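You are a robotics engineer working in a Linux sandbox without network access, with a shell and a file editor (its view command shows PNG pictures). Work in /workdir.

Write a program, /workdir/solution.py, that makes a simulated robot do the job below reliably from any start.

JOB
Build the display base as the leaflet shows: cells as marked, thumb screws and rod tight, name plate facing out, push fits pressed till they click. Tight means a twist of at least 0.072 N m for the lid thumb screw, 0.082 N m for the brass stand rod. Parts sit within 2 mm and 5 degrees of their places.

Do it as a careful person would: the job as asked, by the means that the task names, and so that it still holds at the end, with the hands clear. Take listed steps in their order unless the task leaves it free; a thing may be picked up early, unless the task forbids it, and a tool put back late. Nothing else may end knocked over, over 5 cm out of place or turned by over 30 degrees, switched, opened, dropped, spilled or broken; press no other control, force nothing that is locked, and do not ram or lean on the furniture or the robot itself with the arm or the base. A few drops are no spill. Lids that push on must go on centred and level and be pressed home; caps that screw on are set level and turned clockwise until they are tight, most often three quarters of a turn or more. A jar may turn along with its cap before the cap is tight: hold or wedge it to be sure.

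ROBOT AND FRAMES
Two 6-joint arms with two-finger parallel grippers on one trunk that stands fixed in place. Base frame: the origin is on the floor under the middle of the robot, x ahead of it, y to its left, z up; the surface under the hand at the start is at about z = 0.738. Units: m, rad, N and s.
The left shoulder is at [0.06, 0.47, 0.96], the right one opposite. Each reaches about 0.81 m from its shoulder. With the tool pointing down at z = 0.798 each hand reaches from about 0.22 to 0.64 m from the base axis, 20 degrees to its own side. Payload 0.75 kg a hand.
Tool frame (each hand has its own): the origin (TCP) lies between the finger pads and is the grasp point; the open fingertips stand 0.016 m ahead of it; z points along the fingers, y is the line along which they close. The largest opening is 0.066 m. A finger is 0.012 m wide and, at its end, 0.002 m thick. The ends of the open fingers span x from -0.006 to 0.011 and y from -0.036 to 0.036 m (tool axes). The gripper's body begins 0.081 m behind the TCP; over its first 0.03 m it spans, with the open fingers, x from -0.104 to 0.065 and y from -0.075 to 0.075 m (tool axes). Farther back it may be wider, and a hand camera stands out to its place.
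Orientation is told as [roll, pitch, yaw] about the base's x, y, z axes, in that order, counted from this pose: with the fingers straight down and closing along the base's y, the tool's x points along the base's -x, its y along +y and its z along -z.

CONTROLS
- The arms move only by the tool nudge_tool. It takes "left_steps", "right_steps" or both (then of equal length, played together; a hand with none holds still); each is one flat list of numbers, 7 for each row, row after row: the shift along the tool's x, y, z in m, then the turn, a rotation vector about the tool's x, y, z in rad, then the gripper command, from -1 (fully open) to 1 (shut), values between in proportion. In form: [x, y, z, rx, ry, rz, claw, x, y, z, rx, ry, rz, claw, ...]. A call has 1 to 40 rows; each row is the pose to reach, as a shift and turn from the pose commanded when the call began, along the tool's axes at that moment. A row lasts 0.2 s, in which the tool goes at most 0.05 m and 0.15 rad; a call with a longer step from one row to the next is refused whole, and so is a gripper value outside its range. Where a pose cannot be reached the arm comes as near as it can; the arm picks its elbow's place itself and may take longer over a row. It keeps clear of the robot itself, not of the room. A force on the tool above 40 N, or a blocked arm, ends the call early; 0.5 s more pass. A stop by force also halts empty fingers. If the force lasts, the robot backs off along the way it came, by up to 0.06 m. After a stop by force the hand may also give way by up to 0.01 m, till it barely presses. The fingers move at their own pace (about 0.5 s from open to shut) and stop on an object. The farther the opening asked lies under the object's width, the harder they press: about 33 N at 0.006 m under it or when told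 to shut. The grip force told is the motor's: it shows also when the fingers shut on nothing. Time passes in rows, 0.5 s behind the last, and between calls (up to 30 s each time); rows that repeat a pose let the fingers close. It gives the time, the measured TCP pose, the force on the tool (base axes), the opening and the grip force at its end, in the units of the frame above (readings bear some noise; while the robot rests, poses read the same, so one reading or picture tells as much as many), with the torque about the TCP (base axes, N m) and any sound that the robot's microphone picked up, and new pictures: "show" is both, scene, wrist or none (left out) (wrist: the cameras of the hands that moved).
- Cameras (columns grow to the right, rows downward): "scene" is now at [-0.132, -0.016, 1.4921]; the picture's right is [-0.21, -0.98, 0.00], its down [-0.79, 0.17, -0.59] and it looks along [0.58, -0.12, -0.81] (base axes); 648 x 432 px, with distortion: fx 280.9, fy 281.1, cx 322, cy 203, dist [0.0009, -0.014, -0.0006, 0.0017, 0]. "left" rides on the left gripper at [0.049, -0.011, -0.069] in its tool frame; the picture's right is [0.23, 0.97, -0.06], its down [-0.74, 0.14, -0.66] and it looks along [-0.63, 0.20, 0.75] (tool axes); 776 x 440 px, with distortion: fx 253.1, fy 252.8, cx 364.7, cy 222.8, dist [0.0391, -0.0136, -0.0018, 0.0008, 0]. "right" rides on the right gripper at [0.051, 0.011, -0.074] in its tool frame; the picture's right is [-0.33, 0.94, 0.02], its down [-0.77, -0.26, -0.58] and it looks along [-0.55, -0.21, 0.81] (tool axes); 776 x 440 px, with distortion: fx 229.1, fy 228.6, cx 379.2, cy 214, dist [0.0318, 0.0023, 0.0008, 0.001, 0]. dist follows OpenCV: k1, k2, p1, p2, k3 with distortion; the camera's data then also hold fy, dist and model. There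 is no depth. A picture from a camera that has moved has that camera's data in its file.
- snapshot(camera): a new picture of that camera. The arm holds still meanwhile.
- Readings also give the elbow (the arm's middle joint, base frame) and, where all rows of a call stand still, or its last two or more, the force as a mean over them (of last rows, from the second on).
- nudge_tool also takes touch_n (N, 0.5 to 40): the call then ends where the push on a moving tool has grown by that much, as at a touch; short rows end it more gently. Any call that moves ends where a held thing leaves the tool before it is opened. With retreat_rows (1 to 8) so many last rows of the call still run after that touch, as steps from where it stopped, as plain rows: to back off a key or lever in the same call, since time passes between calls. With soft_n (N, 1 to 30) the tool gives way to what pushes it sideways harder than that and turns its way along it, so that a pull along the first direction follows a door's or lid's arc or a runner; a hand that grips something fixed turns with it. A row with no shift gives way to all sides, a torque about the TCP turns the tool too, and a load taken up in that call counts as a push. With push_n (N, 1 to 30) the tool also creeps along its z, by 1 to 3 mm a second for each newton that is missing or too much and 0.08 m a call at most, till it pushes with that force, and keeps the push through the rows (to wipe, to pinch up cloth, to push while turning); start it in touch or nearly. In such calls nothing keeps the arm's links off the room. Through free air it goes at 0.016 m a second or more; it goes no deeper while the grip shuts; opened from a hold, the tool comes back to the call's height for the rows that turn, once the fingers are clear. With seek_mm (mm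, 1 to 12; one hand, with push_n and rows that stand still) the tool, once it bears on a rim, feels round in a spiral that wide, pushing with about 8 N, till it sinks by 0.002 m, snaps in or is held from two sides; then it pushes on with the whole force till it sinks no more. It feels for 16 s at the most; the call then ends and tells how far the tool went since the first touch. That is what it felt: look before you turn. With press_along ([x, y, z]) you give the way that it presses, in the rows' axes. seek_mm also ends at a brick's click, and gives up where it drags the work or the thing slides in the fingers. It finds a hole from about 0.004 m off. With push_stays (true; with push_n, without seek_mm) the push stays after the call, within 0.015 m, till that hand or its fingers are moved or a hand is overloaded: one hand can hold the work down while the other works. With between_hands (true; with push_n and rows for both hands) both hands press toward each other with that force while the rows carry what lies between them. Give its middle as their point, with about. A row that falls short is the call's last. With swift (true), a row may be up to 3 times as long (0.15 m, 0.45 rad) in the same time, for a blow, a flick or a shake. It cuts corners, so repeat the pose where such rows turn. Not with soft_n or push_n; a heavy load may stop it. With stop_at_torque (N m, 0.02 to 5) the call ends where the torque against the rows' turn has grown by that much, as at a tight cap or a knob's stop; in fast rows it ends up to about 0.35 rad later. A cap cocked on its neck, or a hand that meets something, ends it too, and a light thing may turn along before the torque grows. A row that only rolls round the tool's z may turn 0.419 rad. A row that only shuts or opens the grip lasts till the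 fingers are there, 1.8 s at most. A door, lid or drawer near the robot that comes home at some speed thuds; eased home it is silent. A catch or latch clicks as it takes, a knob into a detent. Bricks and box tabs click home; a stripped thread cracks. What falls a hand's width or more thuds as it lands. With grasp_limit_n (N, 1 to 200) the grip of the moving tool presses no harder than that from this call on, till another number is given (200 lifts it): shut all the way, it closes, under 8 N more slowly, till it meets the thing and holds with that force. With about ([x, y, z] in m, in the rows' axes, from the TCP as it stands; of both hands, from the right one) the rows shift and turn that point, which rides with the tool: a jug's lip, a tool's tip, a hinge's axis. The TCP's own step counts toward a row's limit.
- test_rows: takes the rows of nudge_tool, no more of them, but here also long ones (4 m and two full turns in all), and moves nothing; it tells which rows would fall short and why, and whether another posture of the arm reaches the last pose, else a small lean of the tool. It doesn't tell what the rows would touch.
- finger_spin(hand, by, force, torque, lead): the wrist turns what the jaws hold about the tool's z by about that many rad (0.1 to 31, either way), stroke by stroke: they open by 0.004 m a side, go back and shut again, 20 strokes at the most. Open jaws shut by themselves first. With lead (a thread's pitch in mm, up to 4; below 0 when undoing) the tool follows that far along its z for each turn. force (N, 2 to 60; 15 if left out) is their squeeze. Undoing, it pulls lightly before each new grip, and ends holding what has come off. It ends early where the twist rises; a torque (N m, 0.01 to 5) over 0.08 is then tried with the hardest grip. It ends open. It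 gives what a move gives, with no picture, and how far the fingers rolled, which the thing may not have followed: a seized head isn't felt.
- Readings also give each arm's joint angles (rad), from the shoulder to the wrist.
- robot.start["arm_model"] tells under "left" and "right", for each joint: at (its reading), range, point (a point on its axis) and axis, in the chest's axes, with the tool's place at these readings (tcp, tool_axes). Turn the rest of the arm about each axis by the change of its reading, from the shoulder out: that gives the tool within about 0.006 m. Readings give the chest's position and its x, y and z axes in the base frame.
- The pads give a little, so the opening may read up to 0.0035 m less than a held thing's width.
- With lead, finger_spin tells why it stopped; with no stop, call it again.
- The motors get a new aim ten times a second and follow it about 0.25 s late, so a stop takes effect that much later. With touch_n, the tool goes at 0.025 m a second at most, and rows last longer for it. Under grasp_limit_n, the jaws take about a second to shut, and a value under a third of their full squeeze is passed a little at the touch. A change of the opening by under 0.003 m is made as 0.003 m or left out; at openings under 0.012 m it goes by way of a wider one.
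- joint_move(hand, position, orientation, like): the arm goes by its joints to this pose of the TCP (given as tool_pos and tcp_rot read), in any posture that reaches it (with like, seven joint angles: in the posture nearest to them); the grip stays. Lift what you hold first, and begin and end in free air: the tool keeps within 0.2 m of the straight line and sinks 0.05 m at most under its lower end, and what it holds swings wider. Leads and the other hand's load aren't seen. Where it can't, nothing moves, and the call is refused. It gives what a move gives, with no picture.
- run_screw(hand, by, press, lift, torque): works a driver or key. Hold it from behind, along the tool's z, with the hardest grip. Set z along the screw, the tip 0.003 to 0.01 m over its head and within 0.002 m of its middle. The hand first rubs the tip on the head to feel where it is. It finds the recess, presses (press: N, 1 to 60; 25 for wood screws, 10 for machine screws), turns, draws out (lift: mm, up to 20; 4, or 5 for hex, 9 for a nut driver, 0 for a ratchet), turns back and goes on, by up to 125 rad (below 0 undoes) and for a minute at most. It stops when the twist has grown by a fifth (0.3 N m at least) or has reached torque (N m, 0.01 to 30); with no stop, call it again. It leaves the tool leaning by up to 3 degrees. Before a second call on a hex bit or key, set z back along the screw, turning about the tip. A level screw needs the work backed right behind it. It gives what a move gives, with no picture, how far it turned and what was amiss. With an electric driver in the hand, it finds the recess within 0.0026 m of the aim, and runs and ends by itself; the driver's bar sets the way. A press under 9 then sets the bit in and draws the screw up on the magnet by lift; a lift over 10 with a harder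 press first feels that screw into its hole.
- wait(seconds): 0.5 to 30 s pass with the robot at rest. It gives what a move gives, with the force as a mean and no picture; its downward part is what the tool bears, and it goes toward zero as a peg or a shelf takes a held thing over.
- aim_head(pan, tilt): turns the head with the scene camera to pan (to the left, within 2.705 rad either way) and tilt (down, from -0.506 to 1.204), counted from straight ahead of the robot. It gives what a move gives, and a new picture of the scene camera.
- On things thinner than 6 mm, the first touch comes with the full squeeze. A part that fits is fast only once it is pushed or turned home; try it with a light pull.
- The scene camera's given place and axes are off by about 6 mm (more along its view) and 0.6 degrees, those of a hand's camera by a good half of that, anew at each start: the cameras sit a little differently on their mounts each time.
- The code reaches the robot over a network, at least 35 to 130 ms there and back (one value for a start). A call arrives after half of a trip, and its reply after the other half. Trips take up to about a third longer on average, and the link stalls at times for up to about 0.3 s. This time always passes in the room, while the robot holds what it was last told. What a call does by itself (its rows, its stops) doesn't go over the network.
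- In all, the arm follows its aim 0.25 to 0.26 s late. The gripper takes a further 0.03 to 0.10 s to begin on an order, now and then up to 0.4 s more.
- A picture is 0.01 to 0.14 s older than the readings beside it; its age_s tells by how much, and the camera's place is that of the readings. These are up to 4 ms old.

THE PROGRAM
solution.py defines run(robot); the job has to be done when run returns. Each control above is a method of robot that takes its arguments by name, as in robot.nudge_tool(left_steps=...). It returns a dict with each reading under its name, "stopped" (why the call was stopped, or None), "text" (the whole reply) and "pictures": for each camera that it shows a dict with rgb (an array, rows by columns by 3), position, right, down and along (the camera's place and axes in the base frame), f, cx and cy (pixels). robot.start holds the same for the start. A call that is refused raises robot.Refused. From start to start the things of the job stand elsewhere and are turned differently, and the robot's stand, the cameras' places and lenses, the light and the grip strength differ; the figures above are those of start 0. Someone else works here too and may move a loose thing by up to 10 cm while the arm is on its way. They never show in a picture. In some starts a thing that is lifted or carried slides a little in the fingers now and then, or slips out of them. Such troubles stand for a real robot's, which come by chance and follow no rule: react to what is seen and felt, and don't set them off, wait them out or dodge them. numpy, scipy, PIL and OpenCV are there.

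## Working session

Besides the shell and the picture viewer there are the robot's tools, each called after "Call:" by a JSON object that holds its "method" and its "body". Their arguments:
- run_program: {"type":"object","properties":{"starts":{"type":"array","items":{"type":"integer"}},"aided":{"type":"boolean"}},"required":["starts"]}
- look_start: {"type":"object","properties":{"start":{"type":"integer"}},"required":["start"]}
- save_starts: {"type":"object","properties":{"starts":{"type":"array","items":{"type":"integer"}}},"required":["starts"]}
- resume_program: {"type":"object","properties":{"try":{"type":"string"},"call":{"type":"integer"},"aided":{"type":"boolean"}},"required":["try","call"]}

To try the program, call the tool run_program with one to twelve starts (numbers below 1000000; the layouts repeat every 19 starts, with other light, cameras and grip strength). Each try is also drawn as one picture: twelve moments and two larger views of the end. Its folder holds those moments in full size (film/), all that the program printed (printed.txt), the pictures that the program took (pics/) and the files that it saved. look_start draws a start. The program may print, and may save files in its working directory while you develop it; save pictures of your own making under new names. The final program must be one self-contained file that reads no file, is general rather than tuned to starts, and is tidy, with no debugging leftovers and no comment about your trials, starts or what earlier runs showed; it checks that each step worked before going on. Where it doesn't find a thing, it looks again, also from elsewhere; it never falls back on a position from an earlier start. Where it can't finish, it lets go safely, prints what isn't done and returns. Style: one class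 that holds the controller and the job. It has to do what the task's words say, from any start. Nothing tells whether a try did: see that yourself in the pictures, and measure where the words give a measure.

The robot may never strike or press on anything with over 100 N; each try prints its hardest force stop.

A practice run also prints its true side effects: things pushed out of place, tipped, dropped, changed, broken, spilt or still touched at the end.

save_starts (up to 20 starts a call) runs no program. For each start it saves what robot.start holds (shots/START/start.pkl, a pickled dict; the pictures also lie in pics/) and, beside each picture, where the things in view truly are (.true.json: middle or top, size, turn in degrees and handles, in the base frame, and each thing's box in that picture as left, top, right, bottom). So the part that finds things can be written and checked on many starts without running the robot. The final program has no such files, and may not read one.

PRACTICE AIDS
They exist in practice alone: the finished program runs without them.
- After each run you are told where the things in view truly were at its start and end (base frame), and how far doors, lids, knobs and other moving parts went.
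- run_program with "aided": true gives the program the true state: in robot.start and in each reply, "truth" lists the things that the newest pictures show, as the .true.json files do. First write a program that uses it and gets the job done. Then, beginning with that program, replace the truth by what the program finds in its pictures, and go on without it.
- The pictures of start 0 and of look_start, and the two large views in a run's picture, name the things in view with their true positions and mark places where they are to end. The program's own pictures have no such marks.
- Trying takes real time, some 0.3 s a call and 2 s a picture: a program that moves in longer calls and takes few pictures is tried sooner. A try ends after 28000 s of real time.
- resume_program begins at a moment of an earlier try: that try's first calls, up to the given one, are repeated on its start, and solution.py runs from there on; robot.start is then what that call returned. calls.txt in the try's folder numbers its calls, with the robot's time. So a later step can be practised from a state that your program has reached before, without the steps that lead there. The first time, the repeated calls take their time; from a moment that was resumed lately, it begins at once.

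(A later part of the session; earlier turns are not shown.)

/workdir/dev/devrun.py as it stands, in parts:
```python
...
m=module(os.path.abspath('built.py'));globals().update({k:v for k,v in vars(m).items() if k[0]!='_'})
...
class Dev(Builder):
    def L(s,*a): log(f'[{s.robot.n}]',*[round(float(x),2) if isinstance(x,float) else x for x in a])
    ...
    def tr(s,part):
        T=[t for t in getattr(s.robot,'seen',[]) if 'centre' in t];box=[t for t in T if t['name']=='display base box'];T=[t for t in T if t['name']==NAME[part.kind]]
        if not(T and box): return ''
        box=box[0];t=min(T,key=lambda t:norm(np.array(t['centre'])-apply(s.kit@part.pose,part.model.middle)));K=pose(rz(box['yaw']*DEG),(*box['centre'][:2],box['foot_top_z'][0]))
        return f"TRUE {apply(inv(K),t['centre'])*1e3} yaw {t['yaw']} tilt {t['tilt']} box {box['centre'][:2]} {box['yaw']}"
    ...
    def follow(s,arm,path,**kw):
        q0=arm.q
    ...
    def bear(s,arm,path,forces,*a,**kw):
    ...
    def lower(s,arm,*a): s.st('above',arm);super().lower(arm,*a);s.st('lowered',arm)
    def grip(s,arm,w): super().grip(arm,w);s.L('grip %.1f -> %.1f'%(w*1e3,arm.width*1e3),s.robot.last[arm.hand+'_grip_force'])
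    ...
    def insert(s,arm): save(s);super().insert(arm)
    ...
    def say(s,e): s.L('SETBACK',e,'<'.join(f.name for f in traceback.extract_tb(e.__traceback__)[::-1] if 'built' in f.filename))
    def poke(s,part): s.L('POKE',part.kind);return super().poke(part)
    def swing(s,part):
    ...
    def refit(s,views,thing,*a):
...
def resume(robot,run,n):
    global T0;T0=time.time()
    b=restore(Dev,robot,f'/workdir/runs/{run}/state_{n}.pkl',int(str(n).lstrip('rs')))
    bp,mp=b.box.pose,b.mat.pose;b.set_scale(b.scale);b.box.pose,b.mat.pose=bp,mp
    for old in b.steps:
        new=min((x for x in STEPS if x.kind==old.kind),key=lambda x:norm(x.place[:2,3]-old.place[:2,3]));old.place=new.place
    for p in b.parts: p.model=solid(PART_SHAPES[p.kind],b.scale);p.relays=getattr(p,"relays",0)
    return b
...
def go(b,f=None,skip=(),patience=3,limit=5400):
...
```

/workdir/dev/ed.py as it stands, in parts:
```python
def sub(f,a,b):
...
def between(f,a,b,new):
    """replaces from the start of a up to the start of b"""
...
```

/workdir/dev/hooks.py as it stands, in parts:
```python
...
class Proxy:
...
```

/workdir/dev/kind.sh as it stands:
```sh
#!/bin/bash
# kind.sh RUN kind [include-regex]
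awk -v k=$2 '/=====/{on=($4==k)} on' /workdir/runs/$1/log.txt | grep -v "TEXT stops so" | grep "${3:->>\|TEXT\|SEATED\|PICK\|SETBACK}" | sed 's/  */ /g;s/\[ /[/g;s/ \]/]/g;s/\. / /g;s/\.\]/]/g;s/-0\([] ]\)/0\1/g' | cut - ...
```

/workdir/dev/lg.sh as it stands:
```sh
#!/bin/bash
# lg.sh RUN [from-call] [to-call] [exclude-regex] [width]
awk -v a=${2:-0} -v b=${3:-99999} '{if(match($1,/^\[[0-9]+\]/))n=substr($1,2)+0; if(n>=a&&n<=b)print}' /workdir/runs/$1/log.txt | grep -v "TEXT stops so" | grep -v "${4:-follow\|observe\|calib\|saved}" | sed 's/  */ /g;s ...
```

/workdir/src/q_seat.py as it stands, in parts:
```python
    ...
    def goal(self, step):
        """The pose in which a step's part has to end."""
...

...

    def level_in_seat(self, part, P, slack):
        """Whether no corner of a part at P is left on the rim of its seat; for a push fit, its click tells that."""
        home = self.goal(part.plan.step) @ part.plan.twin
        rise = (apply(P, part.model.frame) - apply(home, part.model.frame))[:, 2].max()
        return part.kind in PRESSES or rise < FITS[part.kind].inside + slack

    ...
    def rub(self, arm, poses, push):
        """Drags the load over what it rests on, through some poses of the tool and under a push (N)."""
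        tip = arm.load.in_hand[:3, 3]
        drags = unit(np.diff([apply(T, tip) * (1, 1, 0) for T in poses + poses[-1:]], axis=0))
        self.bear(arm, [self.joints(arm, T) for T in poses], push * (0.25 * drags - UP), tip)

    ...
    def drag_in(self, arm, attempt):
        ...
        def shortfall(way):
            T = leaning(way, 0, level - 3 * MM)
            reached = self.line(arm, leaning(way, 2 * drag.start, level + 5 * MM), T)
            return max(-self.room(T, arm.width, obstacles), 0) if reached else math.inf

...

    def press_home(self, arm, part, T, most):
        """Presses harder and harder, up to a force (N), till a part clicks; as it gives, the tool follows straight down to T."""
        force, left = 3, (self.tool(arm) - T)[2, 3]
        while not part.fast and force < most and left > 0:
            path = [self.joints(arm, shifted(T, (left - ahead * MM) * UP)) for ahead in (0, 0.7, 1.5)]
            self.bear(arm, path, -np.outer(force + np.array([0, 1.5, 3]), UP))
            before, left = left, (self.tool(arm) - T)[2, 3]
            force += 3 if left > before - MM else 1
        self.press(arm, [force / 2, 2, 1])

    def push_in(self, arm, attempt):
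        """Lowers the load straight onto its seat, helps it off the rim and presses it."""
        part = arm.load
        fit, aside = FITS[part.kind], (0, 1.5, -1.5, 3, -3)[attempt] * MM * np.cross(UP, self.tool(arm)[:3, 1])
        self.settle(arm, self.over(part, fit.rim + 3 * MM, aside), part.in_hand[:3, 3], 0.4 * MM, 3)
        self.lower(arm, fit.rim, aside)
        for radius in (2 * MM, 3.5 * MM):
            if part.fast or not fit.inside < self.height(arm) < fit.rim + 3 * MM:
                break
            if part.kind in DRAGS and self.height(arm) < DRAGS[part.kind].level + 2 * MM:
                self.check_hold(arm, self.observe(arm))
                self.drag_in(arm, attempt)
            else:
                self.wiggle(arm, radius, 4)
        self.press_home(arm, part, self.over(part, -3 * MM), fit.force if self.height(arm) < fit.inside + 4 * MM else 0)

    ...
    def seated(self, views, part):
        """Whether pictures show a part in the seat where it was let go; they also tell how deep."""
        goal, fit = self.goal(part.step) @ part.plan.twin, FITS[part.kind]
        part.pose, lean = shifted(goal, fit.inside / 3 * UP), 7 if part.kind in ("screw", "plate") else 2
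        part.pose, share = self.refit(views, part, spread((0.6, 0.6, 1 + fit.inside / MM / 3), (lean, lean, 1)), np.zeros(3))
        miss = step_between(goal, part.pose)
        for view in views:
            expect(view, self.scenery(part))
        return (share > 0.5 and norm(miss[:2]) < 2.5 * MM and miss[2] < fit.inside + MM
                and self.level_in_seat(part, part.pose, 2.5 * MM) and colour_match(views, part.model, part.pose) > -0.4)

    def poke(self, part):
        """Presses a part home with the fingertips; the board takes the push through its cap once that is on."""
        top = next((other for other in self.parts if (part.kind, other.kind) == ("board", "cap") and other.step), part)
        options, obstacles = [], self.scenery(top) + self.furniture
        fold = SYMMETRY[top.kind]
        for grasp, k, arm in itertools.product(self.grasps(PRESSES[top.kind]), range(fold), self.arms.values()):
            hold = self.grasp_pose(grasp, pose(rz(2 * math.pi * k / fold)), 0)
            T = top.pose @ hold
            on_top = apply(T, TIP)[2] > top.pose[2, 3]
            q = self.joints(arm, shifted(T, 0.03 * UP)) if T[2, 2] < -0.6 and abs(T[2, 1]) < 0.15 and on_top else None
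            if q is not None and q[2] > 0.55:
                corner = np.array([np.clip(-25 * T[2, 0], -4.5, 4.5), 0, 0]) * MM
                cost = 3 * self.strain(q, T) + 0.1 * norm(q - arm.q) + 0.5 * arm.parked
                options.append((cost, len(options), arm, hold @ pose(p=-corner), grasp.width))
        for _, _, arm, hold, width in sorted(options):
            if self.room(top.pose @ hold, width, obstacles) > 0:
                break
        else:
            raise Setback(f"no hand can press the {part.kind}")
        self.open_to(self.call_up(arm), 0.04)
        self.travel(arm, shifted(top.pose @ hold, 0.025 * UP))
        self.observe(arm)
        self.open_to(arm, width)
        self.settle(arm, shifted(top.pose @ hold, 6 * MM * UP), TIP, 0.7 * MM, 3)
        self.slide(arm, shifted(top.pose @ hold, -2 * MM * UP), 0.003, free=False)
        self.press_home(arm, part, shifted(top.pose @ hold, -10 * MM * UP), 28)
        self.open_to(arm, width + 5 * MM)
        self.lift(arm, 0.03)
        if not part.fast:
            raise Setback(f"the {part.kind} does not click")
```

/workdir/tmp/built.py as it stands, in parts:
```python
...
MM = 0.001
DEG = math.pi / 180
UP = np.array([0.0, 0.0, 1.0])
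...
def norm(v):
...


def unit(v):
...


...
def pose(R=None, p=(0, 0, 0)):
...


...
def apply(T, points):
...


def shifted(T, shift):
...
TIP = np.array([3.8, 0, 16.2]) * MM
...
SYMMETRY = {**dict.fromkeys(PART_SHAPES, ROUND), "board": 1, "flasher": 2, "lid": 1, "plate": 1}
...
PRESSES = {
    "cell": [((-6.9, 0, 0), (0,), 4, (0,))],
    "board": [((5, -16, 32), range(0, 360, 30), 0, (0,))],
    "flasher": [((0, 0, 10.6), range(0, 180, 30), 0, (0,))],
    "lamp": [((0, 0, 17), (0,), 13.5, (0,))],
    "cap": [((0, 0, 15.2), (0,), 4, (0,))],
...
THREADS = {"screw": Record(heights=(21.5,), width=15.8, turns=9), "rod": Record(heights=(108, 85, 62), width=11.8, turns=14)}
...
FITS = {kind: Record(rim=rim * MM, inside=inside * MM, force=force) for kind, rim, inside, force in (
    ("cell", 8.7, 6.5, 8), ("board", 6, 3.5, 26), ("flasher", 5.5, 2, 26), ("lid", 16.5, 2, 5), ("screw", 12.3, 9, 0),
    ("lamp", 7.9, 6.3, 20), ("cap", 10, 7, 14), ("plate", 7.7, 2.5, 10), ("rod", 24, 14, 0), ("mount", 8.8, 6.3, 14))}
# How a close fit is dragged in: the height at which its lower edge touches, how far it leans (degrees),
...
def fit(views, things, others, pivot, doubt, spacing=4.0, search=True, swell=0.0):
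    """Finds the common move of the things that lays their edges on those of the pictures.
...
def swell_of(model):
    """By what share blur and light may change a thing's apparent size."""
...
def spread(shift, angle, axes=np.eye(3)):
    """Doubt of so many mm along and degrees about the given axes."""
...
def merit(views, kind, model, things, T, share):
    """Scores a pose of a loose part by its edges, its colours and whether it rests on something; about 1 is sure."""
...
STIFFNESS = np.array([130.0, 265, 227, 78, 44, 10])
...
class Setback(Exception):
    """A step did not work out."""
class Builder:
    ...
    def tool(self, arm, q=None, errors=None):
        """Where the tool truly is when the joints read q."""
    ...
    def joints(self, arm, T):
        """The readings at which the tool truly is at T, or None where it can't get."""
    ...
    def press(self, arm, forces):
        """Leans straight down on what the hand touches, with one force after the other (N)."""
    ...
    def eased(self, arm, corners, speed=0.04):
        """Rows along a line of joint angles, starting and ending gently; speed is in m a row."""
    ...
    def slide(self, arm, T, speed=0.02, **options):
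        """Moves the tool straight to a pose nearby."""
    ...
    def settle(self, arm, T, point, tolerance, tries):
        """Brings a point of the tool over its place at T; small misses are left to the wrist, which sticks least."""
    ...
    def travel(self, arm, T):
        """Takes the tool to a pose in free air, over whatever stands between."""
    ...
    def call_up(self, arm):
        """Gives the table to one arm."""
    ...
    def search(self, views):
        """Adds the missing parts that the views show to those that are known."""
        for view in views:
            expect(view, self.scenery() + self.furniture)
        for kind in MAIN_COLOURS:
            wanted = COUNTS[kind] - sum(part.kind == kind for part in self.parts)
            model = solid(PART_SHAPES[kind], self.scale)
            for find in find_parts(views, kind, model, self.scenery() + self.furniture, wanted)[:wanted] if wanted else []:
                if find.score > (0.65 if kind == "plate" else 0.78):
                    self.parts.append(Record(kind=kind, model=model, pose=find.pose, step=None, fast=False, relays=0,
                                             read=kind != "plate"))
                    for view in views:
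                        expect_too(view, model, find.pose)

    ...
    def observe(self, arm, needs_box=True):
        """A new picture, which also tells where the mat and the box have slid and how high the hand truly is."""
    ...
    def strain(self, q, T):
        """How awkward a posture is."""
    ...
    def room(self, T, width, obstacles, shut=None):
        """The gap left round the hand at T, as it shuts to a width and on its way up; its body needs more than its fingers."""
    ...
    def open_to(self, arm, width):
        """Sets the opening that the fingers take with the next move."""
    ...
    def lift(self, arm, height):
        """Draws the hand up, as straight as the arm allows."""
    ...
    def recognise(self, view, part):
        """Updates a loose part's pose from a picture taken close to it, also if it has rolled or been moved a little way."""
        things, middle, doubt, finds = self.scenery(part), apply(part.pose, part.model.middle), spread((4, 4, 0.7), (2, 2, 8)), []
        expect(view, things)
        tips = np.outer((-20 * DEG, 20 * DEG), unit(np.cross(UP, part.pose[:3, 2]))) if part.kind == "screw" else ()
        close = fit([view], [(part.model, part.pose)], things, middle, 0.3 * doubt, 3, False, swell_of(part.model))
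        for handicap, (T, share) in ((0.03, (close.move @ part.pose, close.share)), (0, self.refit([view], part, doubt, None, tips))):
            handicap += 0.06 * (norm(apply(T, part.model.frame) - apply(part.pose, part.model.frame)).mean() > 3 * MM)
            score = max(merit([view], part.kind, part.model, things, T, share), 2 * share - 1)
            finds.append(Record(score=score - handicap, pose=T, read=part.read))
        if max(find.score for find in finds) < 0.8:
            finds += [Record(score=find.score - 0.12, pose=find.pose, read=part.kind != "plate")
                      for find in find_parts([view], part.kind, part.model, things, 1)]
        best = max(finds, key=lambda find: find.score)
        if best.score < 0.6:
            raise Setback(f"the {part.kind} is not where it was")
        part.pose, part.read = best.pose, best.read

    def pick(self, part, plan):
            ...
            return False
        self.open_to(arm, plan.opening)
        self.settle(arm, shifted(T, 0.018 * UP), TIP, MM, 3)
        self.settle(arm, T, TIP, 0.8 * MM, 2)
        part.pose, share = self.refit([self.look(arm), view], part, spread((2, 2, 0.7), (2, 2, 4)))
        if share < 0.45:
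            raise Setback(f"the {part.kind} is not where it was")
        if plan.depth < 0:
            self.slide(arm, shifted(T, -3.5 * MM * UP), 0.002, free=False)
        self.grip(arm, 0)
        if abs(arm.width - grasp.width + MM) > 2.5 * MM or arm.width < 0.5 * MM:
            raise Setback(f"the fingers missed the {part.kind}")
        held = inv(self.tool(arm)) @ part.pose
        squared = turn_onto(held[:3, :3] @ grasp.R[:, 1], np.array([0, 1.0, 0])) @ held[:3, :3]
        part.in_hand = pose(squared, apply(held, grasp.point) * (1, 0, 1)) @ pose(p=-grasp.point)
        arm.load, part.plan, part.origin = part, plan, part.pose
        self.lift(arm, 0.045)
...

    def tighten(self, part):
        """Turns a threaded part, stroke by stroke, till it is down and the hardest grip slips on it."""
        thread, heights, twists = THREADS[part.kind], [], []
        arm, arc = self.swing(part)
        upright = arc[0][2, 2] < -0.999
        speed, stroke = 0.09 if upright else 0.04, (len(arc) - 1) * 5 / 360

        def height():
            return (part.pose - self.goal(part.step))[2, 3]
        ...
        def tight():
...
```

```bash
cd /workdir && bash dev/lg.sh 036_start36 380 440 'observe mat|fit screw' 230 | head -70; grep NOTE runs/036_start38/log.txt | tail -5;  grep NOTE runs/036_start25/log.txt | tail -4; grep NOTE runs/036_start21/log.txt | tail -6;  grep NOTE runs/036_start36/log.txt | tail -5; grep NOTE runs/036_start31/log.txt | tail -5
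```

```text
[380] grip 0.0 -> 14.0 25.9
[381] >> twist 2 [-78.5 -1.8 37.6] w 14.0 F [4.7 4.3 -0.1]
[382] >> press 0 [-78.5 -1.9 37.9] w 14.0 F [-7.4 -7.5 -0.6]
[382] NOTE 2.74 0.046 tip z 37.9 TRUE [-80.3 0 34] yaw -152.0 tilt 0 box [0.462, -0.126] -85.0
[383] follow r 32 to [-75.8 -4.5 54] miss [0.5 0.3 -0.3 0.1 -0.1 0] F [2.8 4.1 -0.6]
[384] observe mat 0.91 223 [0.1 0.9 0.2] [0.4 -0.2 0]
[384] observe box 0.81 566 [0.1 -0.8 0] [-0.3 0.2 0.1]
[384] fit screw 0.85 80 [0 0 -0.8 -0.1 -0.1 0] crop 77
[385] grip 0.0 -> 14.0 24.7
[386] >> twist 2 [-78.4 -2.7 37] w 14.0 F [-0.3 -1.4 -7.6]
[387] >> press 0 [-78.4 -2.7 37] w 14.0 F [-3.9 -4.3 -0.2]
[387] NOTE 1.97 0.059 tip z 37.0 TRUE [-79.3 -0.1 33] yaw -124.0 tilt 0 box [0.461, -0.126] -85.0
[388] follow r 32 to [-75.4 -5.4 51.3] miss [0.8 -0.4 -2.3 -0.1 -0.1 -0.3] F [4.7 5.5 -0.8]
[389] observe mat 0.91 222 [-0.3 0.4 0.1] [0.2 -0.1 0]
[389] observe box 0.77 566 [0.6 -0.7 0.1] [-0.1 0.3 0.1]
[389] fit screw 0.67 82 [0 0 -0.4 0 0 0] crop 78
[390] follow r 2 to [-75.9 -5.5 54.1] miss [-0.2 0 0.5 0 0.1 0.4] F [2 3 -3.7]
[391] grip 0.0 -> 14.0 25.1
[392] TEXT stopped in row 25 (right hand): the held thing left the tool; the commanded pose is now the measured one
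[392] >> twist 2 [-87.7 -9 37.2] w 0.0 F [-0.1 0.2 2.3]
[392] SETBACK the right arm was stopped in row 25 (right hand): the held thing left the tool; the commanded pose is now the measured one halted<send<bear<twist<tighten<fasten<build
[393] >> press 0 [-87.7 -9.1 37.3] w 0.0 F [-3.6 -3.2 1]
[394] grip 6.0 -> 5.9 0.1
[395] follow r 7 to [-84.5 -11.9 89.1] miss [-0.1 -1 -4.4 -0.4 -0.4 -0.1] F [2.9 2 -3.2]
[397] follow r 14 to [-26.3 -1 136.1] miss [0.5 0.7 -0.9 0.1 0 -0.2] F [5 4.5 -2.5]
[398] observe mat 1.00 187 [1.9 -1.6 -0.7] [0.8 -0.4 -0.2]
[398] observe box 0.94 662 [3.6 -3.1 3.7] [-0.7 -0.6 0]
[399] follow r 14 to [-53.9 -35.9 147.3] miss [0 -0.4 -1.1 -0.2 -0.2 0] F [5.3 6.2 -1.5]
[400] observe mat 0.92 361 [-0.1 -0.7 0.1] [0.1 0.1 -0.2]
[400] observe box 0.97 518 [-0.3 0.4 0.1] [-0.2 -0.1 0]
[400] fit screw 0.98 46 [0 0.3 -1.2 -1.4 0 0] crop 79
[400] SEATED True [0 0 1.8] tilt 1.4 TRUE [-79.8 0.1 33] yaw -150.0 tilt 0 box [0.457, -0.132] -82.0
saved 400
[400] SWING right 340 tilt 0 z 33
[402] follow r 51 to [-70.8 -14.3 79] miss [-0.2 0.5 0.4 0.1 0 -0.4] F [-6.2 -7.5 0.5]
[403] observe mat 0.91 207 [-0.2 0.1 0] [-0.2 0 -0.1]
[403] observe box 0.75 701 [0.3 0 -0.1] [-0.3 0 -0.1]
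[404] follow r 6 to [-70.2 -14.7 54.2] miss [0.2 0 0.6 0.1 -0.2 0.1] F [0.8 0.9 1.9]
[405] observe mat 0.94 226 [0.6 0.1 0] [0 0 0.1]
[405] observe box 0.73 573 [-0.2 -0.4 -0.1] [0.2 0.1 0.1]
[405] fit screw 0.71 78 [0 0 -1 -0.1 -0.2 0] crop 80
[406] grip 0.0 -> 14.0 25.5
[407] TEXT stopped in row 27 (right hand): the held thing left the tool; the commanded pose is now the measured one
[407] >> twist 5 [-80.1 -17.7 34.5] w 0.0 F [0.7 0.5 1.1]
[407] SETBACK the right arm was stopped in row 27 (right hand): the held thing left the tool; the commanded pose is now the measured one halted<send<bear<twist<tighten<fasten<build
[408] >> press 0 [-80.1 -17.7 34.5] w 0.0 F [-0.5 0.8 -0.5]
[409] grip 6.0 -> 5.9 0.1
[410] follow r 7 to [-76.2 -21 87.7] miss [0.7 -1.3 -3.1 -0.2 0 -0.1] F [-0.1 0.9 -3.7]
[412] follow r 8 to [-68.2 -26.7 144.2] miss [-0.1 -0.2 -0.3 -0.1 0.1 0.2] F [7.5 8.6 -0.3]
[413] observe mat 0.96 299 [0.1 -0.6 -0.1] [0.3 0 -0.1]
[413] observe box 0.91 597 [5.9 -6.1 4.3] [-0.4 -0.3 0]
[414] follow r 11 to [-29.2 -43.4 134.1] miss [-0.1 -0.3 -1.1 -0.4 -0.1 0.3] F [5.8 5.2 -1.4]
[415] observe mat 0.99 247 [0.6 -0.5 0.1] [0.1 0.1 0]
[415] observe box 0.96 636 [-0.2 0.1 0] [0.1 -0.1 0.1]
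[415] fit screw 0.92 52 [-0.1 0.4 -1.7 -1.8 -0.4 0] crop 81
[415] SEATED True [0 0 1.3] tilt 1.9 TRUE [-79.6 0.6 33] yaw -166.0 tilt 0 box [0.45, -0.139] -78.0
saved 415
[415] SWING right 340 tilt 0 z 33
[417] follow r 47 to [-63.1 -27.1 79.3] miss [-0.2 0.8 0.7 0.2 0 0.3] F [-3.7 -3.6 0]
[418] observe mat 0.96 195 [-0.5 1.1 0] [-0.8 0.1 -0.1]
[418] observe box 0.80 696 [-0.3 -0.3 -0.1] [-0.1 0 -0.2]
[419] follow r 6 to [-62.8 -26.8 54.2] miss [0.9 0.1 0.6 -0.1 0 -0.3] F [-0.3 1.1 1.8]
[420] observe mat 0.94 212 [0.6 -0.1 -0.1] [0.1 0 0.1]
[420] observe box 0.78 644 [0.1 0.1 -0.1] [0.1 0.2 0]
[420] fit screw 0.66 80 [0 0 -0.2 0 0 0] crop 82
[421] grip 0.0 -> 14.0 25.7
[422] >> twist 5 [-72.1 -29.1 33.5] w 6.2 F [9.3 15.6 -1.1]
[423] TEXT stopped in row 1 (right hand): the held thing left the tool; the commanded pose is now the measured one
[423] >> press 0 [-73.1 -29.5 34.3] w 0.0 F [2.5 1.9 0.4]
[423] SETBACK the right arm was stopped in row 1 (right hand): the held thing left the tool; the commanded pose is now the measured one halted<send<bear<press<twist<tighten<fasten<build
[690] NOTE 3.56 0.052 tip z 122.4 TRUE [ 0.  0. 87.] yaw -22.0 tilt 0 box [0.484, -0.094] -86.0
[696] NOTE 1.46 0.102 tip z 122.1 TRUE [ 0.  0. 87.] yaw 89.0 tilt 0 box [0.484, -0.094] -86.0
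[701] NOTE 1.24 0.086 tip z 120.3 TRUE [ 0.  0. 87.] yaw 88.0 tilt 0 box [0.484, -0.094] -86.0
[706] NOTE 0.97 0.077 tip z 120.5 TRUE [ 0.  0. 87.] yaw 87.0 tilt 0 box [0.484, -0.094] -86.0
[713] NOTE 0.76 0.059 tip z 121.3 TRUE [ 0.  0. 87.] yaw 87.0 tilt 0 box [0.484, -0.094] -86.0
[658] NOTE 3.37 0.063 tip z 116.9 TRUE [ 0.  0. 82.] yaw 159.0 tilt 0 box [0.453, -0.189] -90.0
[663] NOTE 2.76 0.114 tip z 115.3 TRUE [ 0.  0. 82.] yaw 39.0 tilt 0 box [0.453, -0.189] -90.0
[668] NOTE 2.18 0.112 tip z 115.1 TRUE [ 0.  0. 82.] yaw 39.0 tilt 0 box [0.453, -0.19] -90.0
[673] NOTE 1.67 0.084 tip z 114.7 TRUE [ 0.  0. 82.] yaw 38.0 tilt 0 box [0.453, -0.19] -90.0
[811] NOTE 4.05 0.006 tip z 119.2 TRUE [ 0.  0. 85.] yaw 147.0 tilt 0 box [0.429, -0.054] -89.0
[816] NOTE 1.76 0.042 tip z 118.1 TRUE [ 0.  0. 84.] yaw -134.0 tilt 0 box [0.429, -0.054] -89.0
[821] NOTE 1.54 0.040 tip z 116.5 TRUE [ 0.  0. 84.] yaw -135.0 tilt 0 box [0.429, -0.054] -89.0
[826] NOTE 1.29 0.072 tip z 115.6 TRUE [ 0.  0. 84.] yaw -135.0 tilt 0 box [0.429, -0.054] -89.0
[831] NOTE 1.1 0.040 tip z 115.8 TRUE [ 0.  0. 84.] yaw -136.0 tilt 0 box [0.429, -0.054] -89.0
[836] NOTE 0.98 0.109 tip z 116.1 TRUE [ 0.  0. 84.] yaw -137.0 tilt 0 box [0.429, -0.055] -89.0
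[670] NOTE 1.6 0.045 tip z 120.9 TRUE [ 0.  0. 86.] yaw 77.0 tilt 0 box [0.44, -0.154] -69.0
[675] NOTE 1.19 0.111 tip z 120.4 TRUE [ 0.  0. 86.] yaw -48.0 tilt 0 box [0.44, -0.154] -69.0
[680] NOTE 0.84 0.038 tip z 120.3 TRUE [ 0.  0. 86.] yaw -48.0 tilt 0 box [0.44, -0.154] -69.0
[685] NOTE 0.58 0.087 tip z 120.4 TRUE [ 0.  0. 86.] yaw -49.0 tilt 0 box [0.44, -0.154] -69.0
[690] NOTE 0.4 0.084 tip z 120.4 TRUE [ 0.  0. 86.] yaw -50.0 tilt 0 box [0.44, -0.154] -69.0
[728] NOTE 4.29 0.054 tip z 121.9 TRUE [ 0.  0. 86.] yaw 26.0 tilt 0 box [0.461, -0.093] -91.0
[736] NOTE 1.67 0.087 tip z 119.1 TRUE [ 0.  0. 85.] yaw 180.0 tilt 0 box [0.461, -0.094] -91.0
[742] NOTE 1.24 0.109 tip z 117.4 TRUE [ 0.  0. 85.] yaw 179.0 tilt 0 box [0.461, -0.094] -91.0
[748] NOTE 0.99 0.090 tip z 117.2 TRUE [ 0.  0. 85.] yaw 178.0 tilt 0 box [0.461, -0.094] -91.0
[755] NOTE 0.92 0.096 tip z 117.9 TRUE [ 0.  0. 85.] yaw 178.0 tilt 0 box [0.461, -0.094] -91.0
```

```bash
cd /workdir && cp -r src tmp/src_036 && cat > solution.py <<'E'
import sys; sys.path.insert(0,'/workdir/dev')
from devrun import *
class P2(Proxy):
    extra={}
    def __getattr__(s,k):
        g=Proxy.__getattr__(s,k)
        return (lambda **kw:g(**kw,**s.extra)) if k=='nudge_tool' else g
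class D(Dev):
    level=0.02;count=0;misses=0
    def twist(s,arm,path,push,swift):
        s.robot.extra=dict(stop_at_torque=s.level);q0=arm.q;s.count+=1;stop=False
        try: s.bear(arm,path,[-push*UP]*len(path),swift=swift)
        except Setback as e:
            stop=True;arm.aim=arm.q
        s.robot.extra={}
        s.L('PROBE','%.3f'%s.level,stop,'turned %.0f of %.0f'%((arm.q-q0)[5]/DEG,(path[-1]-q0)[5]/DEG),'%.3f'%(arm.wrench[3:]@arm.read[:3,2]),s.tr(s.in_work))
        if stop: s.level+=0.015
        s.press(arm,[1,0])
        s.total=getattr(s,'total',0)+abs((arm.q-q0)[5])/6.28
        return 1.0*(s.total>10)
def run(robot):
    m.THREADS['rod'].turns=40
    go(D(P2(robot)),skip=('cell','board','flasher','cap','plate','mount','screw','lamp'),patience=1,limit=1500)
E
```

```text
(no output)
```

Call:
{"method": "run_program", "body": {"starts": [36,24], "aided": true}}

```text
start 36: the program ran to its end; ended at 549 s after 215 calls; force stops 0; side effects: none; picture: runs/037_start36/film.png
truly, at the start (base frame, m): base lid middle [0.52, -0.345, 0.76], turned -86.0 degrees; name plate middle [0.363, -0.371, 0.763], turned 94.0 degrees; battery cell middle [0.432, 0.144, 0.758], turned -20.0 degrees; battery cell middle [0.405, 0.069, 0.761], turned -1.0 degrees; battery cell middle [0.291, 0.215, 0.758], turned -116.0 degrees; dimmer board middle [0.484, 0.274, 0.766], turned -114.0 degrees; flasher module middle [0.313, 0.104, 0.756], turned 38.0 degrees; lid thumb screw middle [0.393, -0.323, 0.759], turned 148.0 degrees; lid thumb screw middle [0.34, -0.312, 0.759], turned 109.0 degrees; dimmer cap middle [0.332, 0.224, 0.759], turned -164.0 degrees; uplight lamp middle [0.337, -0.352, 0.762], turned 22.0 degrees; uplight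 lamp middle [0.409, -0.384, 0.762], turned 159.0 degrees; brass stand rod middle [0.487, 0.213, 0.819], turned -86.0 degrees; hull mount middle [0.574, 0.011, 0.765], turned 120.0 degrees; display base box middle [0.462, -0.125, 0.768], turned -86.0 degrees; display base board middle [0.443, -0.126, 0.76], turned -86.0 degrees
truly, at the end (base frame, m): base lid middle [0.463, -0.126, 0.789], turned -86.0 degrees; name plate middle [0.363, -0.372, 0.763], turned 94.0 degrees; battery cell middle [0.433, 0.143, 0.758], turned -20.0 degrees; battery cell middle [0.406, 0.068, 0.761], turned -1.0 degrees; battery cell middle [0.292, 0.214, 0.758], turned -116.0 degrees; dimmer board middle [0.485, 0.274, 0.766], turned -114.0 degrees; flasher module middle [0.313, 0.103, 0.756], turned 38.0 degrees; lid thumb screw middle [0.404, -0.309, 0.759], turned 148.0 degrees; lid thumb screw middle [0.323, -0.319, 0.759], turned 109.0 degrees; dimmer cap middle [0.333, 0.223, 0.759], turned -164.0 degrees; uplight lamp middle [0.338, -0.353, 0.762], turned 22.0 degrees; uplight lamp middle [0.409, -0.385, 0.762], turned 159.0 degrees; brass stand rod middle [0.463, -0.126, 0.838], turned -60.0 degrees; hull mount middle [0.574, 0.01, 0.765], turned 120.0 degrees; yellow duster middle [0.44, -0.708, 0.762], its own corners [[0.514, -0.637, 0.744], [0.538, -0.747, 0.744], [0.422, -0.667, 0.783], [0.377, -0.601, 0.744]], 23% lying open
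calls 215 real 1169 wall 1129 cpu 41 failed [] undone [] setbacks 0

start 24: the program ran to its end; ended at 341 s after 140 calls; force stops 0; side effects: none; picture: runs/037_start24/film.png
truly, at the start (base frame, m): base lid middle [0.534, -0.235, 0.76], turned -78.0 degrees; name plate middle [0.363, -0.309, 0.763], turned 85.0 degrees; battery cell middle [0.312, 0.19, 0.758], turned 122.0 degrees; battery cell middle [0.494, 0.224, 0.758], turned 55.0 degrees; battery cell middle [0.322, 0.369, 0.75], turned -121.0 degrees; dimmer board middle [0.416, 0.254, 0.772], turned 134.0 degrees; flasher module middle [0.452, 0.222, 0.757], turned 75.0 degrees; lid thumb screw middle [0.43, -0.313, 0.759], turned 83.0 degrees; lid thumb screw middle [0.355, -0.25, 0.759], turned 13.0 degrees; dimmer cap middle [0.423, -0.351, 0.759], turned 180.0 degrees; uplight lamp middle [0.356, -0.187, 0.762], turned -179.0 degrees; uplight lamp middle [0.458, 0.123, 0.762], turned -22.0 degrees; brass stand rod middle [0.493, 0.289, 0.818], turned -85.0 degrees; hull mount middle [0.545, 0.315, 0.765], turned 72.0 degrees; display base box middle [0.473, -0.045, 0.768], turned -85.0 degrees; display base board middle [0.454, -0.046, 0.76], turned -85.0 degrees
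truly, at the end (base frame, m): base lid middle [0.473, -0.046, 0.788], turned -85.0 degrees; name plate middle [0.363, -0.31, 0.763], turned 85.0 degrees; battery cell middle [0.312, 0.19, 0.759], turned 122.0 degrees; battery cell middle [0.493, 0.224, 0.759], turned 55.0 degrees; battery cell middle [0.322, 0.369, 0.75], turned -121.0 degrees; dimmer board middle [0.416, 0.254, 0.772], turned 134.0 degrees; flasher module middle [0.452, 0.222, 0.757], turned 75.0 degrees; lid thumb screw middle [0.424, -0.312, 0.76], turned 83.0 degrees; lid thumb screw middle [0.354, -0.245, 0.76], turned 13.0 degrees; dimmer cap middle [0.423, -0.351, 0.759], turned 180.0 degrees; uplight lamp middle [0.356, -0.187, 0.762], turned -179.0 degrees; uplight lamp middle [0.458, 0.122, 0.762], turned -22.0 degrees; brass stand rod middle [0.473, -0.046, 0.844], turned -90.0 degrees; hull mount middle [0.545, 0.315, 0.765], turned 72.0 degrees; yellow duster middle [0.46, -0.628, 0.762], its own corners [[0.533, -0.556, 0.744], [0.558, -0.666, 0.744], [0.441, -0.587, 0.783], [0.395, -0.522, 0.745]], 23% lying open
calls 140 real 563 wall 525 cpu 40 failed ['rod'] undone [] setbacks 2
```

```bash
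cd /workdir; for s in 36 24; do grep -E "PROBE|SETBACK|SWING|TEXT.*stopped" runs/037_start$s/log.txt | cut -c1-200 | sed 's/TRUE.*yaw/yaw/;s/tilt 0 box.*//'; done
```

```text
[116] SWING right 335 tilt 0 z 117
[123] PROBE 0.020 False turned 327 of 327 -0.016 yaw -143.0 
[128] TEXT stopped in row 3 (right hand): the torque grew by the amount asked; the commanded pose is now the measured one
[128] PROBE 0.020 True turned 0 of 327 0.016 yaw -143.0 
[137] PROBE 0.035 False turned 327 of 327 0.038 yaw -108.0 
[145] PROBE 0.035 False turned 327 of 327 0.022 yaw -75.0 
[153] PROBE 0.035 False turned 327 of 327 -0.008 yaw -41.0 
[161] TEXT stopped in row 27 (right hand): the torque grew by the amount asked; the commanded pose is now the measured one
[161] PROBE 0.035 True turned 325 of 327 0.048 yaw -6.0 
[168] PROBE 0.050 False turned 327 of 327 -0.014 yaw 28.0 
[176] PROBE 0.050 False turned 327 of 327 0.009 yaw 62.0 
[184] TEXT stopped in row 19 (right hand): the torque grew by the amount asked; the commanded pose is now the measured one
[184] PROBE 0.050 True turned 213 of 327 0.015 yaw -43.0 
[192] PROBE 0.065 False turned 326 of 327 -0.101 yaw -57.0 
[198] PROBE 0.065 False turned 326 of 327 -0.128 yaw -58.0 
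[204] PROBE 0.065 False turned 327 of 328 -0.101 yaw -59.0 
[211] PROBE 0.065 False turned 327 of 327 -0.057 yaw -60.0 
[106] SWING right 160 tilt -12 z 72
[114] TEXT stopped in row 3 (right hand): the torque grew by the amount asked; the commanded pose is now the measured one
[114] PROBE 0.020 True turned 0 of 162 0.070 yaw -90.0 
[117] SETBACK the right arm fell short halted<follow<tighten<fasten<build
[126] SWING right 165 tilt -12 z 72
[133] TEXT stopped in row 4 (right hand): the torque grew by the amount asked; the commanded pose is now the measured one
[133] PROBE 0.035 True turned 1 of 166 0.074 yaw -91.0 
[136] SETBACK the right arm fell short halted<follow<tighten<fasten<build
```

```bash
cd /workdir && bash dev/kind.sh 036_start21 plate 'PICK\|SETBACK\|PLATE\|grip 0.0\|SEARCH\|REPLAN\|MOVED\|SEATED' 170; bash dev/kind.sh 036_start31 rod 'PICK\|SETBACK\|ENTERED\|>> rub\|>> above' 170 | head -20;  grep -B12 "finds no free" runs/036_start24/log.txt | cut -c1-170
```

```text
[554] SETBACK the plate is not where it was recognise<read_plate<fetch<place<build
[563] SEARCH 3 [('plate', 243, -129, 1)]
[565] PLATE text faces [0 0 -1] up [0.1 1 0]
[565] PICK plate right cost 8.14 False [0 0 15.1] -2.5 tilt [0, 0] at [242.7 -140.1 1.1]
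[574] grip 0.0 -> 57.4 32.7
[585] PLATE text faces [0 0 -1] up [0.7 -0.7 0]
[585] PICK plate right cost 6.03 False [0 0 15.1] -4.5 tilt [-45, 45] at [-61.2 -111.1 1.3]
[593] grip 0.0 -> 57.4 33.1
[605] MOVED plate [-13 -1.4 -11.6 2.2 90.3 -0.4]
[607] PLATE text faces [0 0 -1] up [1 0 0]
[607] PICK plate right cost 11.98 False [0 0 15.1] -2.5 tilt [-1, 0] at [-80.4 -117.3 0]
[615] grip 0.0 -> 57.0 33.2
[626] PLATE text faces [0 0 -1] up [0.7 -0.7 0]
[626] PICK plate right cost 7.71 False [0 0 15.1] -4.5 tilt [-45, 45] at [-66 -109.2 2.2]
[634] grip 0.0 -> 57.0 32.9
[647] PLATE text faces [-1 0 0] up [0 0 -1]
[647] PICK plate left cost 13.05 False [0 0 15.1] -4.5 tilt [44, -45] at [-58.9 -119.3 22.2]
[656] grip 0.0 -> 0.0 25.7
[656] SETBACK the fingers missed the plate pick<fetch<place<build
[665] SEARCH 3 [('plate', -58, -119, 11)]
[669] PLATE text faces [-1 0 0] up [0 0 -1]
[669] PICK plate left cost 9.05 False [0 0 15.1] -4.5 tilt [-51, 38] at [-59.2 -119.7 21.9]
[678] grip 0.0 -> 0.0 25.6
[678] SETBACK the fingers missed the plate pick<fetch<place<build
[687] SEARCH 3 [('plate', -56, -148, 9)]
[691] PLATE text faces [-1 0 0] up [0 0 -1]
[691] PICK plate left cost 9.16 False [0 0 15.1] -4.5 tilt [45, -45] at [-55.9 -148.8 20.7]
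[693] REPLAN
[693] PICK plate left cost 9.22 False [0 0 15.1] -4.5 tilt [-49, 45] at [-58.7 -148.3 20.5]
[700] grip 0.0 -> 57.0 32.8
[711] PLATE text faces [0 0.1 1] up [1 0 0]
[711] PICK plate right cost 4.73 True [0 0 15.1] -4.5 tilt [-31, 60] at [-66.9 -116.9 1.7]
[720] grip 0.0 -> 57.0 33.0
[740] SEATED True [-0.2 0 -0.5] tilt 3.8 TRUE [-34.7 -38.4 43] yaw -89.0 tilt 7 box [0.429, -0.054] -89.0
[615] PICK rod left cost 0.96 True [0 0 47.8] 9.0 tilt [-30, -30] at [-328.9 49.3 1.5]
[634] >> rub 2 [2.1 -0.9 23.7 -6.8 -4.5 0] w 10.4 F [6.9 -8.2 -1.9] 
[634] SETBACK the left arm can't reach that far bear<rub<drag_in<thread_in<insert<place<build
[634] ENTERED False [2.1 -0.9 23.7 -6.8 -4.5 0] TRUE [-2.1 6 108] yaw 30.0 tilt 8 box [0.46, -0.094] -91.0
[648] PICK rod left cost 1.03 True [0 0 47.8] 9.0 tilt [-37, -38] at [-329.6 49 0.7]
[667] >> rub 2 [0.6 0.5 23.1 -4.3 7.1 -0.4] w 10.2 F [-6 10.7 2.4] 
[668] >> rub 2 [0 -0.8 23.2 0 0.1 -0.3] w 10.4 F [7.3 -10.7 -1] 
[668] >> above [0 -0.8 23.2 0 0.1 -0.3] w 10.4 F [7.3 -10.7 -1] 
[671] ENTERED False [-6.7 -5.6 26.5 -6.4 10 0.1] TRUE [5 1.1 110] yaw -113.0 tilt 12 box [0.46, -0.094] -91.0
[676] >> rub 2 [-0.8 -2.6 12.5 -7.4 -3.5 -0.2] w 10.5 F [7.5 -8.5 -5.2] 
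[676] >> rub 2 [-0.8 -2.6 12.5 -7.4 -3.5 -0.2] w 10.5 F [7.5 -8.5 -5.2] 
[676] SETBACK the left arm can't reach that far bear<rub<drag_in<thread_in<insert<place<build
[676] ENTERED True [-0.8 -2.6 12.5 -7.4 -3.5 -0.2] TRUE [-5.1 4.9 97] yaw -114.0 tilt 8 box [0.46, -0.094] -91.0
[869] observe mat 0.99 85 [0. 0. 0.] [0. 0. 0.]
[869] observe box 0.88 704 [ 0.6 -0.6 -0.1] [-0.5 -0.1  0.1]
[869] fit rod 0.93 192 [ 0.3  0.1 -0.2 -0.2  0.2 -0. ] crop 154
[870] grip 0.0 -> 10.5 30.4
[871] >> twist 2 [ -7.1 -11.6  74.5] w 10.3 F [-7.  -8.4  2.1]
[872] >> press 0 [ -7.1 -11.7  74.5] w 10.3 F [-3.5 -4.1 -2.2]
[872] NOTE -0.25 0.142 tip z 74.5 TRUE [ 0.  0. 85.] yaw -59.0 tilt 0 box [0.462, -0.039] -80.0
[873] follow r 3 to [ -7.  -10.3  93.6] miss [-0.1  1.   2.5  0.2 -0.   0. ] F [-4.7 -6.2 -1.2]
[874] follow r 6 to [ -9.3 -12.5 119.6] miss [ 0.9  2.   1.5  0.   0.  -0.4] F [ 0.8  1.5 -4.3]
[874] ===== 13 mount t 4571 sim 1994
saved 874
[874] PICK mount left cost 0.7 True [ 0.   0.  16.8] 6.0 tilt [-29, -30] at [-351.8  103.8    0.3]
[874] SETBACK the right arm finds no free way travel<park<call_up<pick<fetch<place<build
```

```bash
cd /workdir && export OMP_NUM_THREADS=1 OPENBLAS_NUM_THREADS=1 && PYTHONPATH=dev python - <<'E'
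from ed import *
between('r','    def tighten(self, part):',None,'''    def tight(self, part):
        """Whether a threaded part is down, and the hardest grip has lately slipped on it or brought it no lower."""
        turns, torques, heights = np.reshape(part.twists[::-1], (-1, 3)).T
        lately = np.cumsum(turns) < 3.5
        if len(turns) >= 5 and torques[:5].mean() > 0.1:
            return heights[0] < 4.5 * MM
        stalled = not lately.all() and heights[lately][-1] - heights[0] < 0.8 * MM
        return stalled and heights[0] < (4.5 if torques[lately].mean() > 0.065 else 2.2) * MM

    def tighten(self, part):
        """Turns a threaded part, stroke by stroke, till it is tight."""
        thread, earlier = THREADS[part.kind], len(part.twists)
        arm, arc = self.swing(part)

        def holds():
            return pose(p=self.goal(part.step)[:3, 3] + np.clip(self.proud(part) - 2 * MM, 0, 4 * MM) * UP) @ arc

        self.open_to(self.call_up(arm), (thread.width + 22) * MM)
        self.travel(arm, holds()[0] @ pose(p=-0.025 * UP))
        self.observe(arm)
        self.open_to(arm, (thread.width + 14) * MM)
        while not self.tight(part):
            if sum(turns for turns, _, _ in part.twists[earlier:]) > thread.turns:
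                raise Setback(f"the {part.kind} does not get tight")
            self.settle(arm, holds()[0], TIP, 1.2 * MM, 2)
            part.pose = shifted(self.goal(part.step), self.proud(part) * UP)
            part.pose, _ = self.refit([self.observe(arm)], part, spread((0.3, 0.3, 2), (0.7, 0.7, 0)), np.zeros(3))
            if norm(apply(self.tool(arm), TIP) - apply(holds()[0], TIP)) > 2 * MM:
                self.slide(arm, holds()[0])
            self.stroke(arm, part, holds())
        self.slide(arm, self.tool(arm) @ pose(p=-0.025 * UP), free=False)
        self.open_to(arm, 0.05)
        self.lift(arm, 0.03)

    def stroke(self, arm, part, holds):
        """Grips a part, turns it through some poses of the tool, lets go and turns back.

        The stroke is cut short where the twist rises, since fingers that slip for long roll off."""
        width, upright = THREADS[part.kind].width, holds[0][2, 2] < -0.999
        path, speed = [q for q in (self.joints(arm, T) for T in holds) if q is not None], 0.09 if upright else 0.04
        self.grip(arm, 0)
        if abs(arm.width - width * part.model.unit + MM) > 2.5 * MM or len(path) < 5:
            raise Setback(f"the fingers missed the {part.kind}")
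        rows, done = [path[0]] + self.eased(arm, path, speed)[:-4], []
        for stretch in np.array_split(rows, max(round(len(path) / 24), 1)):
            push = 2.5 if len(part.twists) > 2 and self.proud(part) < 5 * MM else 5
            torque, done = self.twist(arm, list(stretch), push, upright), [*stretch[::-1], *done]
            part.twists.append((len(stretch) / len(rows) * (len(path) - 3) / 72, torque, self.proud(part)))
            if torque > 0.08 or norm((self.tool(arm) - self.tool(arm, done[0]))[:2, 3]) > 3.5 * MM:
                break
        self.press(arm, [1, 0])
        self.open_to(arm, (width + 14) * MM)
        back = done + np.outer(np.linspace(1, 0, len(done)), (arm.q - done[0]) * (upright, upright, upright, 0, 0, 0))
        self.follow(arm, [arm.q] * 3 + ([] if self.tight(part) else self.eased(arm, [arm.q, *back], speed)), swift=upright)

    def twist(self, arm, path, push, swift):
        """Turns what the fingers hold along a path, pushing it down; gives the torque at the end, as reckoned in two ways."""
        self.bear(arm, path, [-push * UP] * len(path), swift=swift)
        return (arm.wrench[3:] @ arm.read[:3, 2] + STIFFNESS[5] * (arm.q - arm.aim)[5]) / 2 / arm.read[2, 2]

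''')
sub('q','''    def level_in_seat(self''','''    def proud(self, part):
        """How far above its place a part stands that was let go in its seat."""
        return (part.pose - self.goal(part.step))[2, 3]

    def level_in_seat(self''')
sub('n','''relays=0,
                                             read=kind != "plate"))''','''relays=0,
                                             twists=[], read=kind != "plate"))''')
between('q','    def press_home(self','    def push_in(self','''    def press_home(self, arm, part, T, most, rock=0.0):
        """Presses harder and harder, up to a force (N), till a part clicks; as it gives, the tool follows straight down to T.

        A share of the force may rock the part to and fro, so that it does not jam askew."""
        force, left, ramp = 3, (self.tool(arm) - T)[2, 3], np.linspace(0, 1, 17 if rock else 3)
        sways = np.outer(np.sin(4 * math.pi * ramp), rock * unit(np.cross(UP, T[:3, 1])))
        while not part.fast and force < most and left > 0:
            path = [self.joints(arm, shifted(T, (left - 1.5 * MM * k) * UP + 7 * MM * sway)) for k, sway in zip(ramp, sways)]
            self.bear(arm, path, np.minimum(force + 3 * ramp, most)[:, None] * (sways - UP))
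            before, left = left, (self.tool(arm) - T)[2, 3]
            force += 3 if left > before - MM else 1
        self.press(arm, [force / 2, 2, 1])

''')
sub('q','''        fold = SYMMETRY[top.kind]
''','''        fold, crown = SYMMETRY[top.kind], np.array(PRESSES[top.kind][0][0]) * top.model.unit

        def seat():
            return pose(self.goal(top.step) @ top.plan.twin, apply(top.pose, crown * UP)) @ pose(p=-crown * UP)

''')
t=open('src/q_seat.py').read();i=t.index('    def poke');t=t[:i]+t[i:].replace('top.pose @ hold','seat() @ hold');open('src/q_seat.py','w').write(t)
sub('q','np.clip(-25 * T[2, 0]','np.clip(-40 * T[2, 0]')
sub('q','cost = 3 * self.strain(q, T) + 0.1 * norm(q - arm.q) + 0.5 * arm.parked','cost = 3 * self.strain(q, T) + (T[2, 2] > -0.999) + 0.1 * norm(q - arm.q) + 0.5 * arm.parked')
sub('q','-10 * MM * UP), 28)','-10 * MM * UP), 28, 0.2 * (part.kind in ("lamp", "cap")))')
sub('q','''lean = shifted(goal, fit.inside / 3 * UP), 7 if part.kind in ("screw", "plate") else 2''','''lean = shifted(goal, fit.inside / 3 * UP), {"screw": 7, "plate": 7, "lamp": 4}.get(part.kind, 2)''')
sub('c','("lamp", 7.9, 6.3, 20)','("lamp", 7.9, 6.3, 11)')
sub('c','("cell", 8.7, 6.5, 8), ("board", 6, 3.5, 26), ("flasher", 5.5, 2, 26), ("lid", 16.5, 2, 5)','("cell", 8.7, 6.5, 9), ("board", 6, 3.5, 27), ("flasher", 5.5, 2, 27), ("lid", 16.5, 2, 6)')
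sub('c','("cap", 10, 7, 14), ("plate", 7.7, 2.5, 10), ("rod", 24, 14, 0), ("mount", 8.8, 6.3, 14)','("cap", 10, 7, 13), ("plate", 7.7, 2.5, 11), ("rod", 24, 14, 0), ("mount", 8.8, 6.3, 15)')
# rub leaves out what is out of reach
sub('q','''        self.bear(arm, [self.joints(arm, T) for T in poses], push * (0.25 * drags - UP), tip)''','''        path = itertools.accumulate((self.joints(arm, T) for T in poses), lambda last, q: last if q is None else q)
        self.bear(arm, list(path), push * (0.25 * drags - UP), tip)''')
sub('q','''            return max(-self.room(T, arm.width, obstacles), 0) if reached else math.inf''','''            return max(-self.room(T, arm.width, obstacles), *((0.6 - q[2]) * 0.01 for q in reached), 0) if reached else math.inf''')
sub('p','self.slide(arm, shifted(T, -3.5 * MM * UP), 0.002, free=False)','self.slide(arm, T @ pose(p=4.5 * MM * UP), 0.002, free=False)')
between('p','        close = fit([view], [(part.model','        if max(find.score for find in finds) < 0.8','''        close = [fit([view], [(part.model, part.pose)], things, middle, rough * doubt, 3, False, swell_of(part.model))
                 for rough in (0.3, 0.15)]
        trials = [self.refit([view], part, doubt, None, tips), *((result.move @ part.pose, result.share) for result in close)]
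        for rank, (T, share) in enumerate(trials):
            score = merit([view], part.kind, part.model, things, T, share)
            moved = norm(apply(T, part.model.frame) - apply(part.pose, part.model.frame)).mean() > 3 * MM
            score = score - 0.06 if moved else max(score, 2 * share - 1)
            finds.append(Record(score=score - 0.03 * rank, pose=T, read=part.read))
''')
E
sed -i 's/for p in b.parts: p.model=solid(PART_SHAPES\[p.kind\],b.scale);p.relays=getattr(p,"relays",0)/&;p.twists=getattr(p,"twists",[])/' dev/devrun.py dev/off.py
grep -n "twists" dev/*.py | cut -c1-150; grep -n "2 \* share - 1" -r tmp/src_035 | head -2; cat tmp/w3.py
```

```text
dev/devrun.py:102:    for p in b.parts: p.model=solid(PART_SHAPES[p.kind],b.scale);p.relays=getattr(p,"relays",0);p.twists=getattr(p,"twists",[])
dev/off.py:30:    for p in b.parts: p.model=solid(PART_SHAPES[p.kind],b.scale);p.relays=getattr(p,"relays",0);p.twists=getattr(p,"twists",[])
tmp/src_035/p_handle.py:25:            score = max(merit([view], part.kind, part.model, things, T, share), 2 * share - 1)
# dry run of the new insertion code against a robot that just follows its commands
import sys;sys.path.insert(0,'/workdir/dev')
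from off import *
for run,kind in (('035_start19','lid'),('034_start20','screw'),('035_start19','plate'),('034_start20','rod')):
    for n in sorted(int(f.split('_')[-1][:-4]) for f in glob.glob(f'runs/{run}/state_[0-9]*.pkl')):
        b=state(run,n);A=[a for a in b.arms.values() if a.load and a.load.kind==kind]
        if A: break
    arm=A[0];p=arm.load
    def send(arm,aims,swift=False):
        q=aims[-1]
        for _ in range(4): q=aims[-1]+DROOP*weight_torques(q)
        arm.q=q;arm.read=forward(arm.hand,q);arm.aim=aims[-1];print('  ',len(aims),(b.offset(arm)*1e3).round(1),end='')
    b.send=send;b.face_seat(arm);arm.q=b.joints(arm,b.over(p,FITS[kind].rim+.006));print(kind,'tool x',b.tool(arm)[:3,0])
    b.thread_in(arm,0) if kind in THREADS else b.drag_in(arm,0);print(b.entered(arm))
b=state('035_start30',184);v=seen('035_start30',164);v.arm=b.arms[v.arm];b.look=lambda a:v;P=b.box.pose;b.observe(v.arm);print(step_between(P,b.box.pose)*U)
b=state('035_start19',466);v=seen('035_start19',466);v.arm=b.arms[v.arm];p=[p for p in b.parts if p.kind=='plate'][0];print(b.seated([v],p),step_between(b.goal(p.step),p.pose)*U)
```

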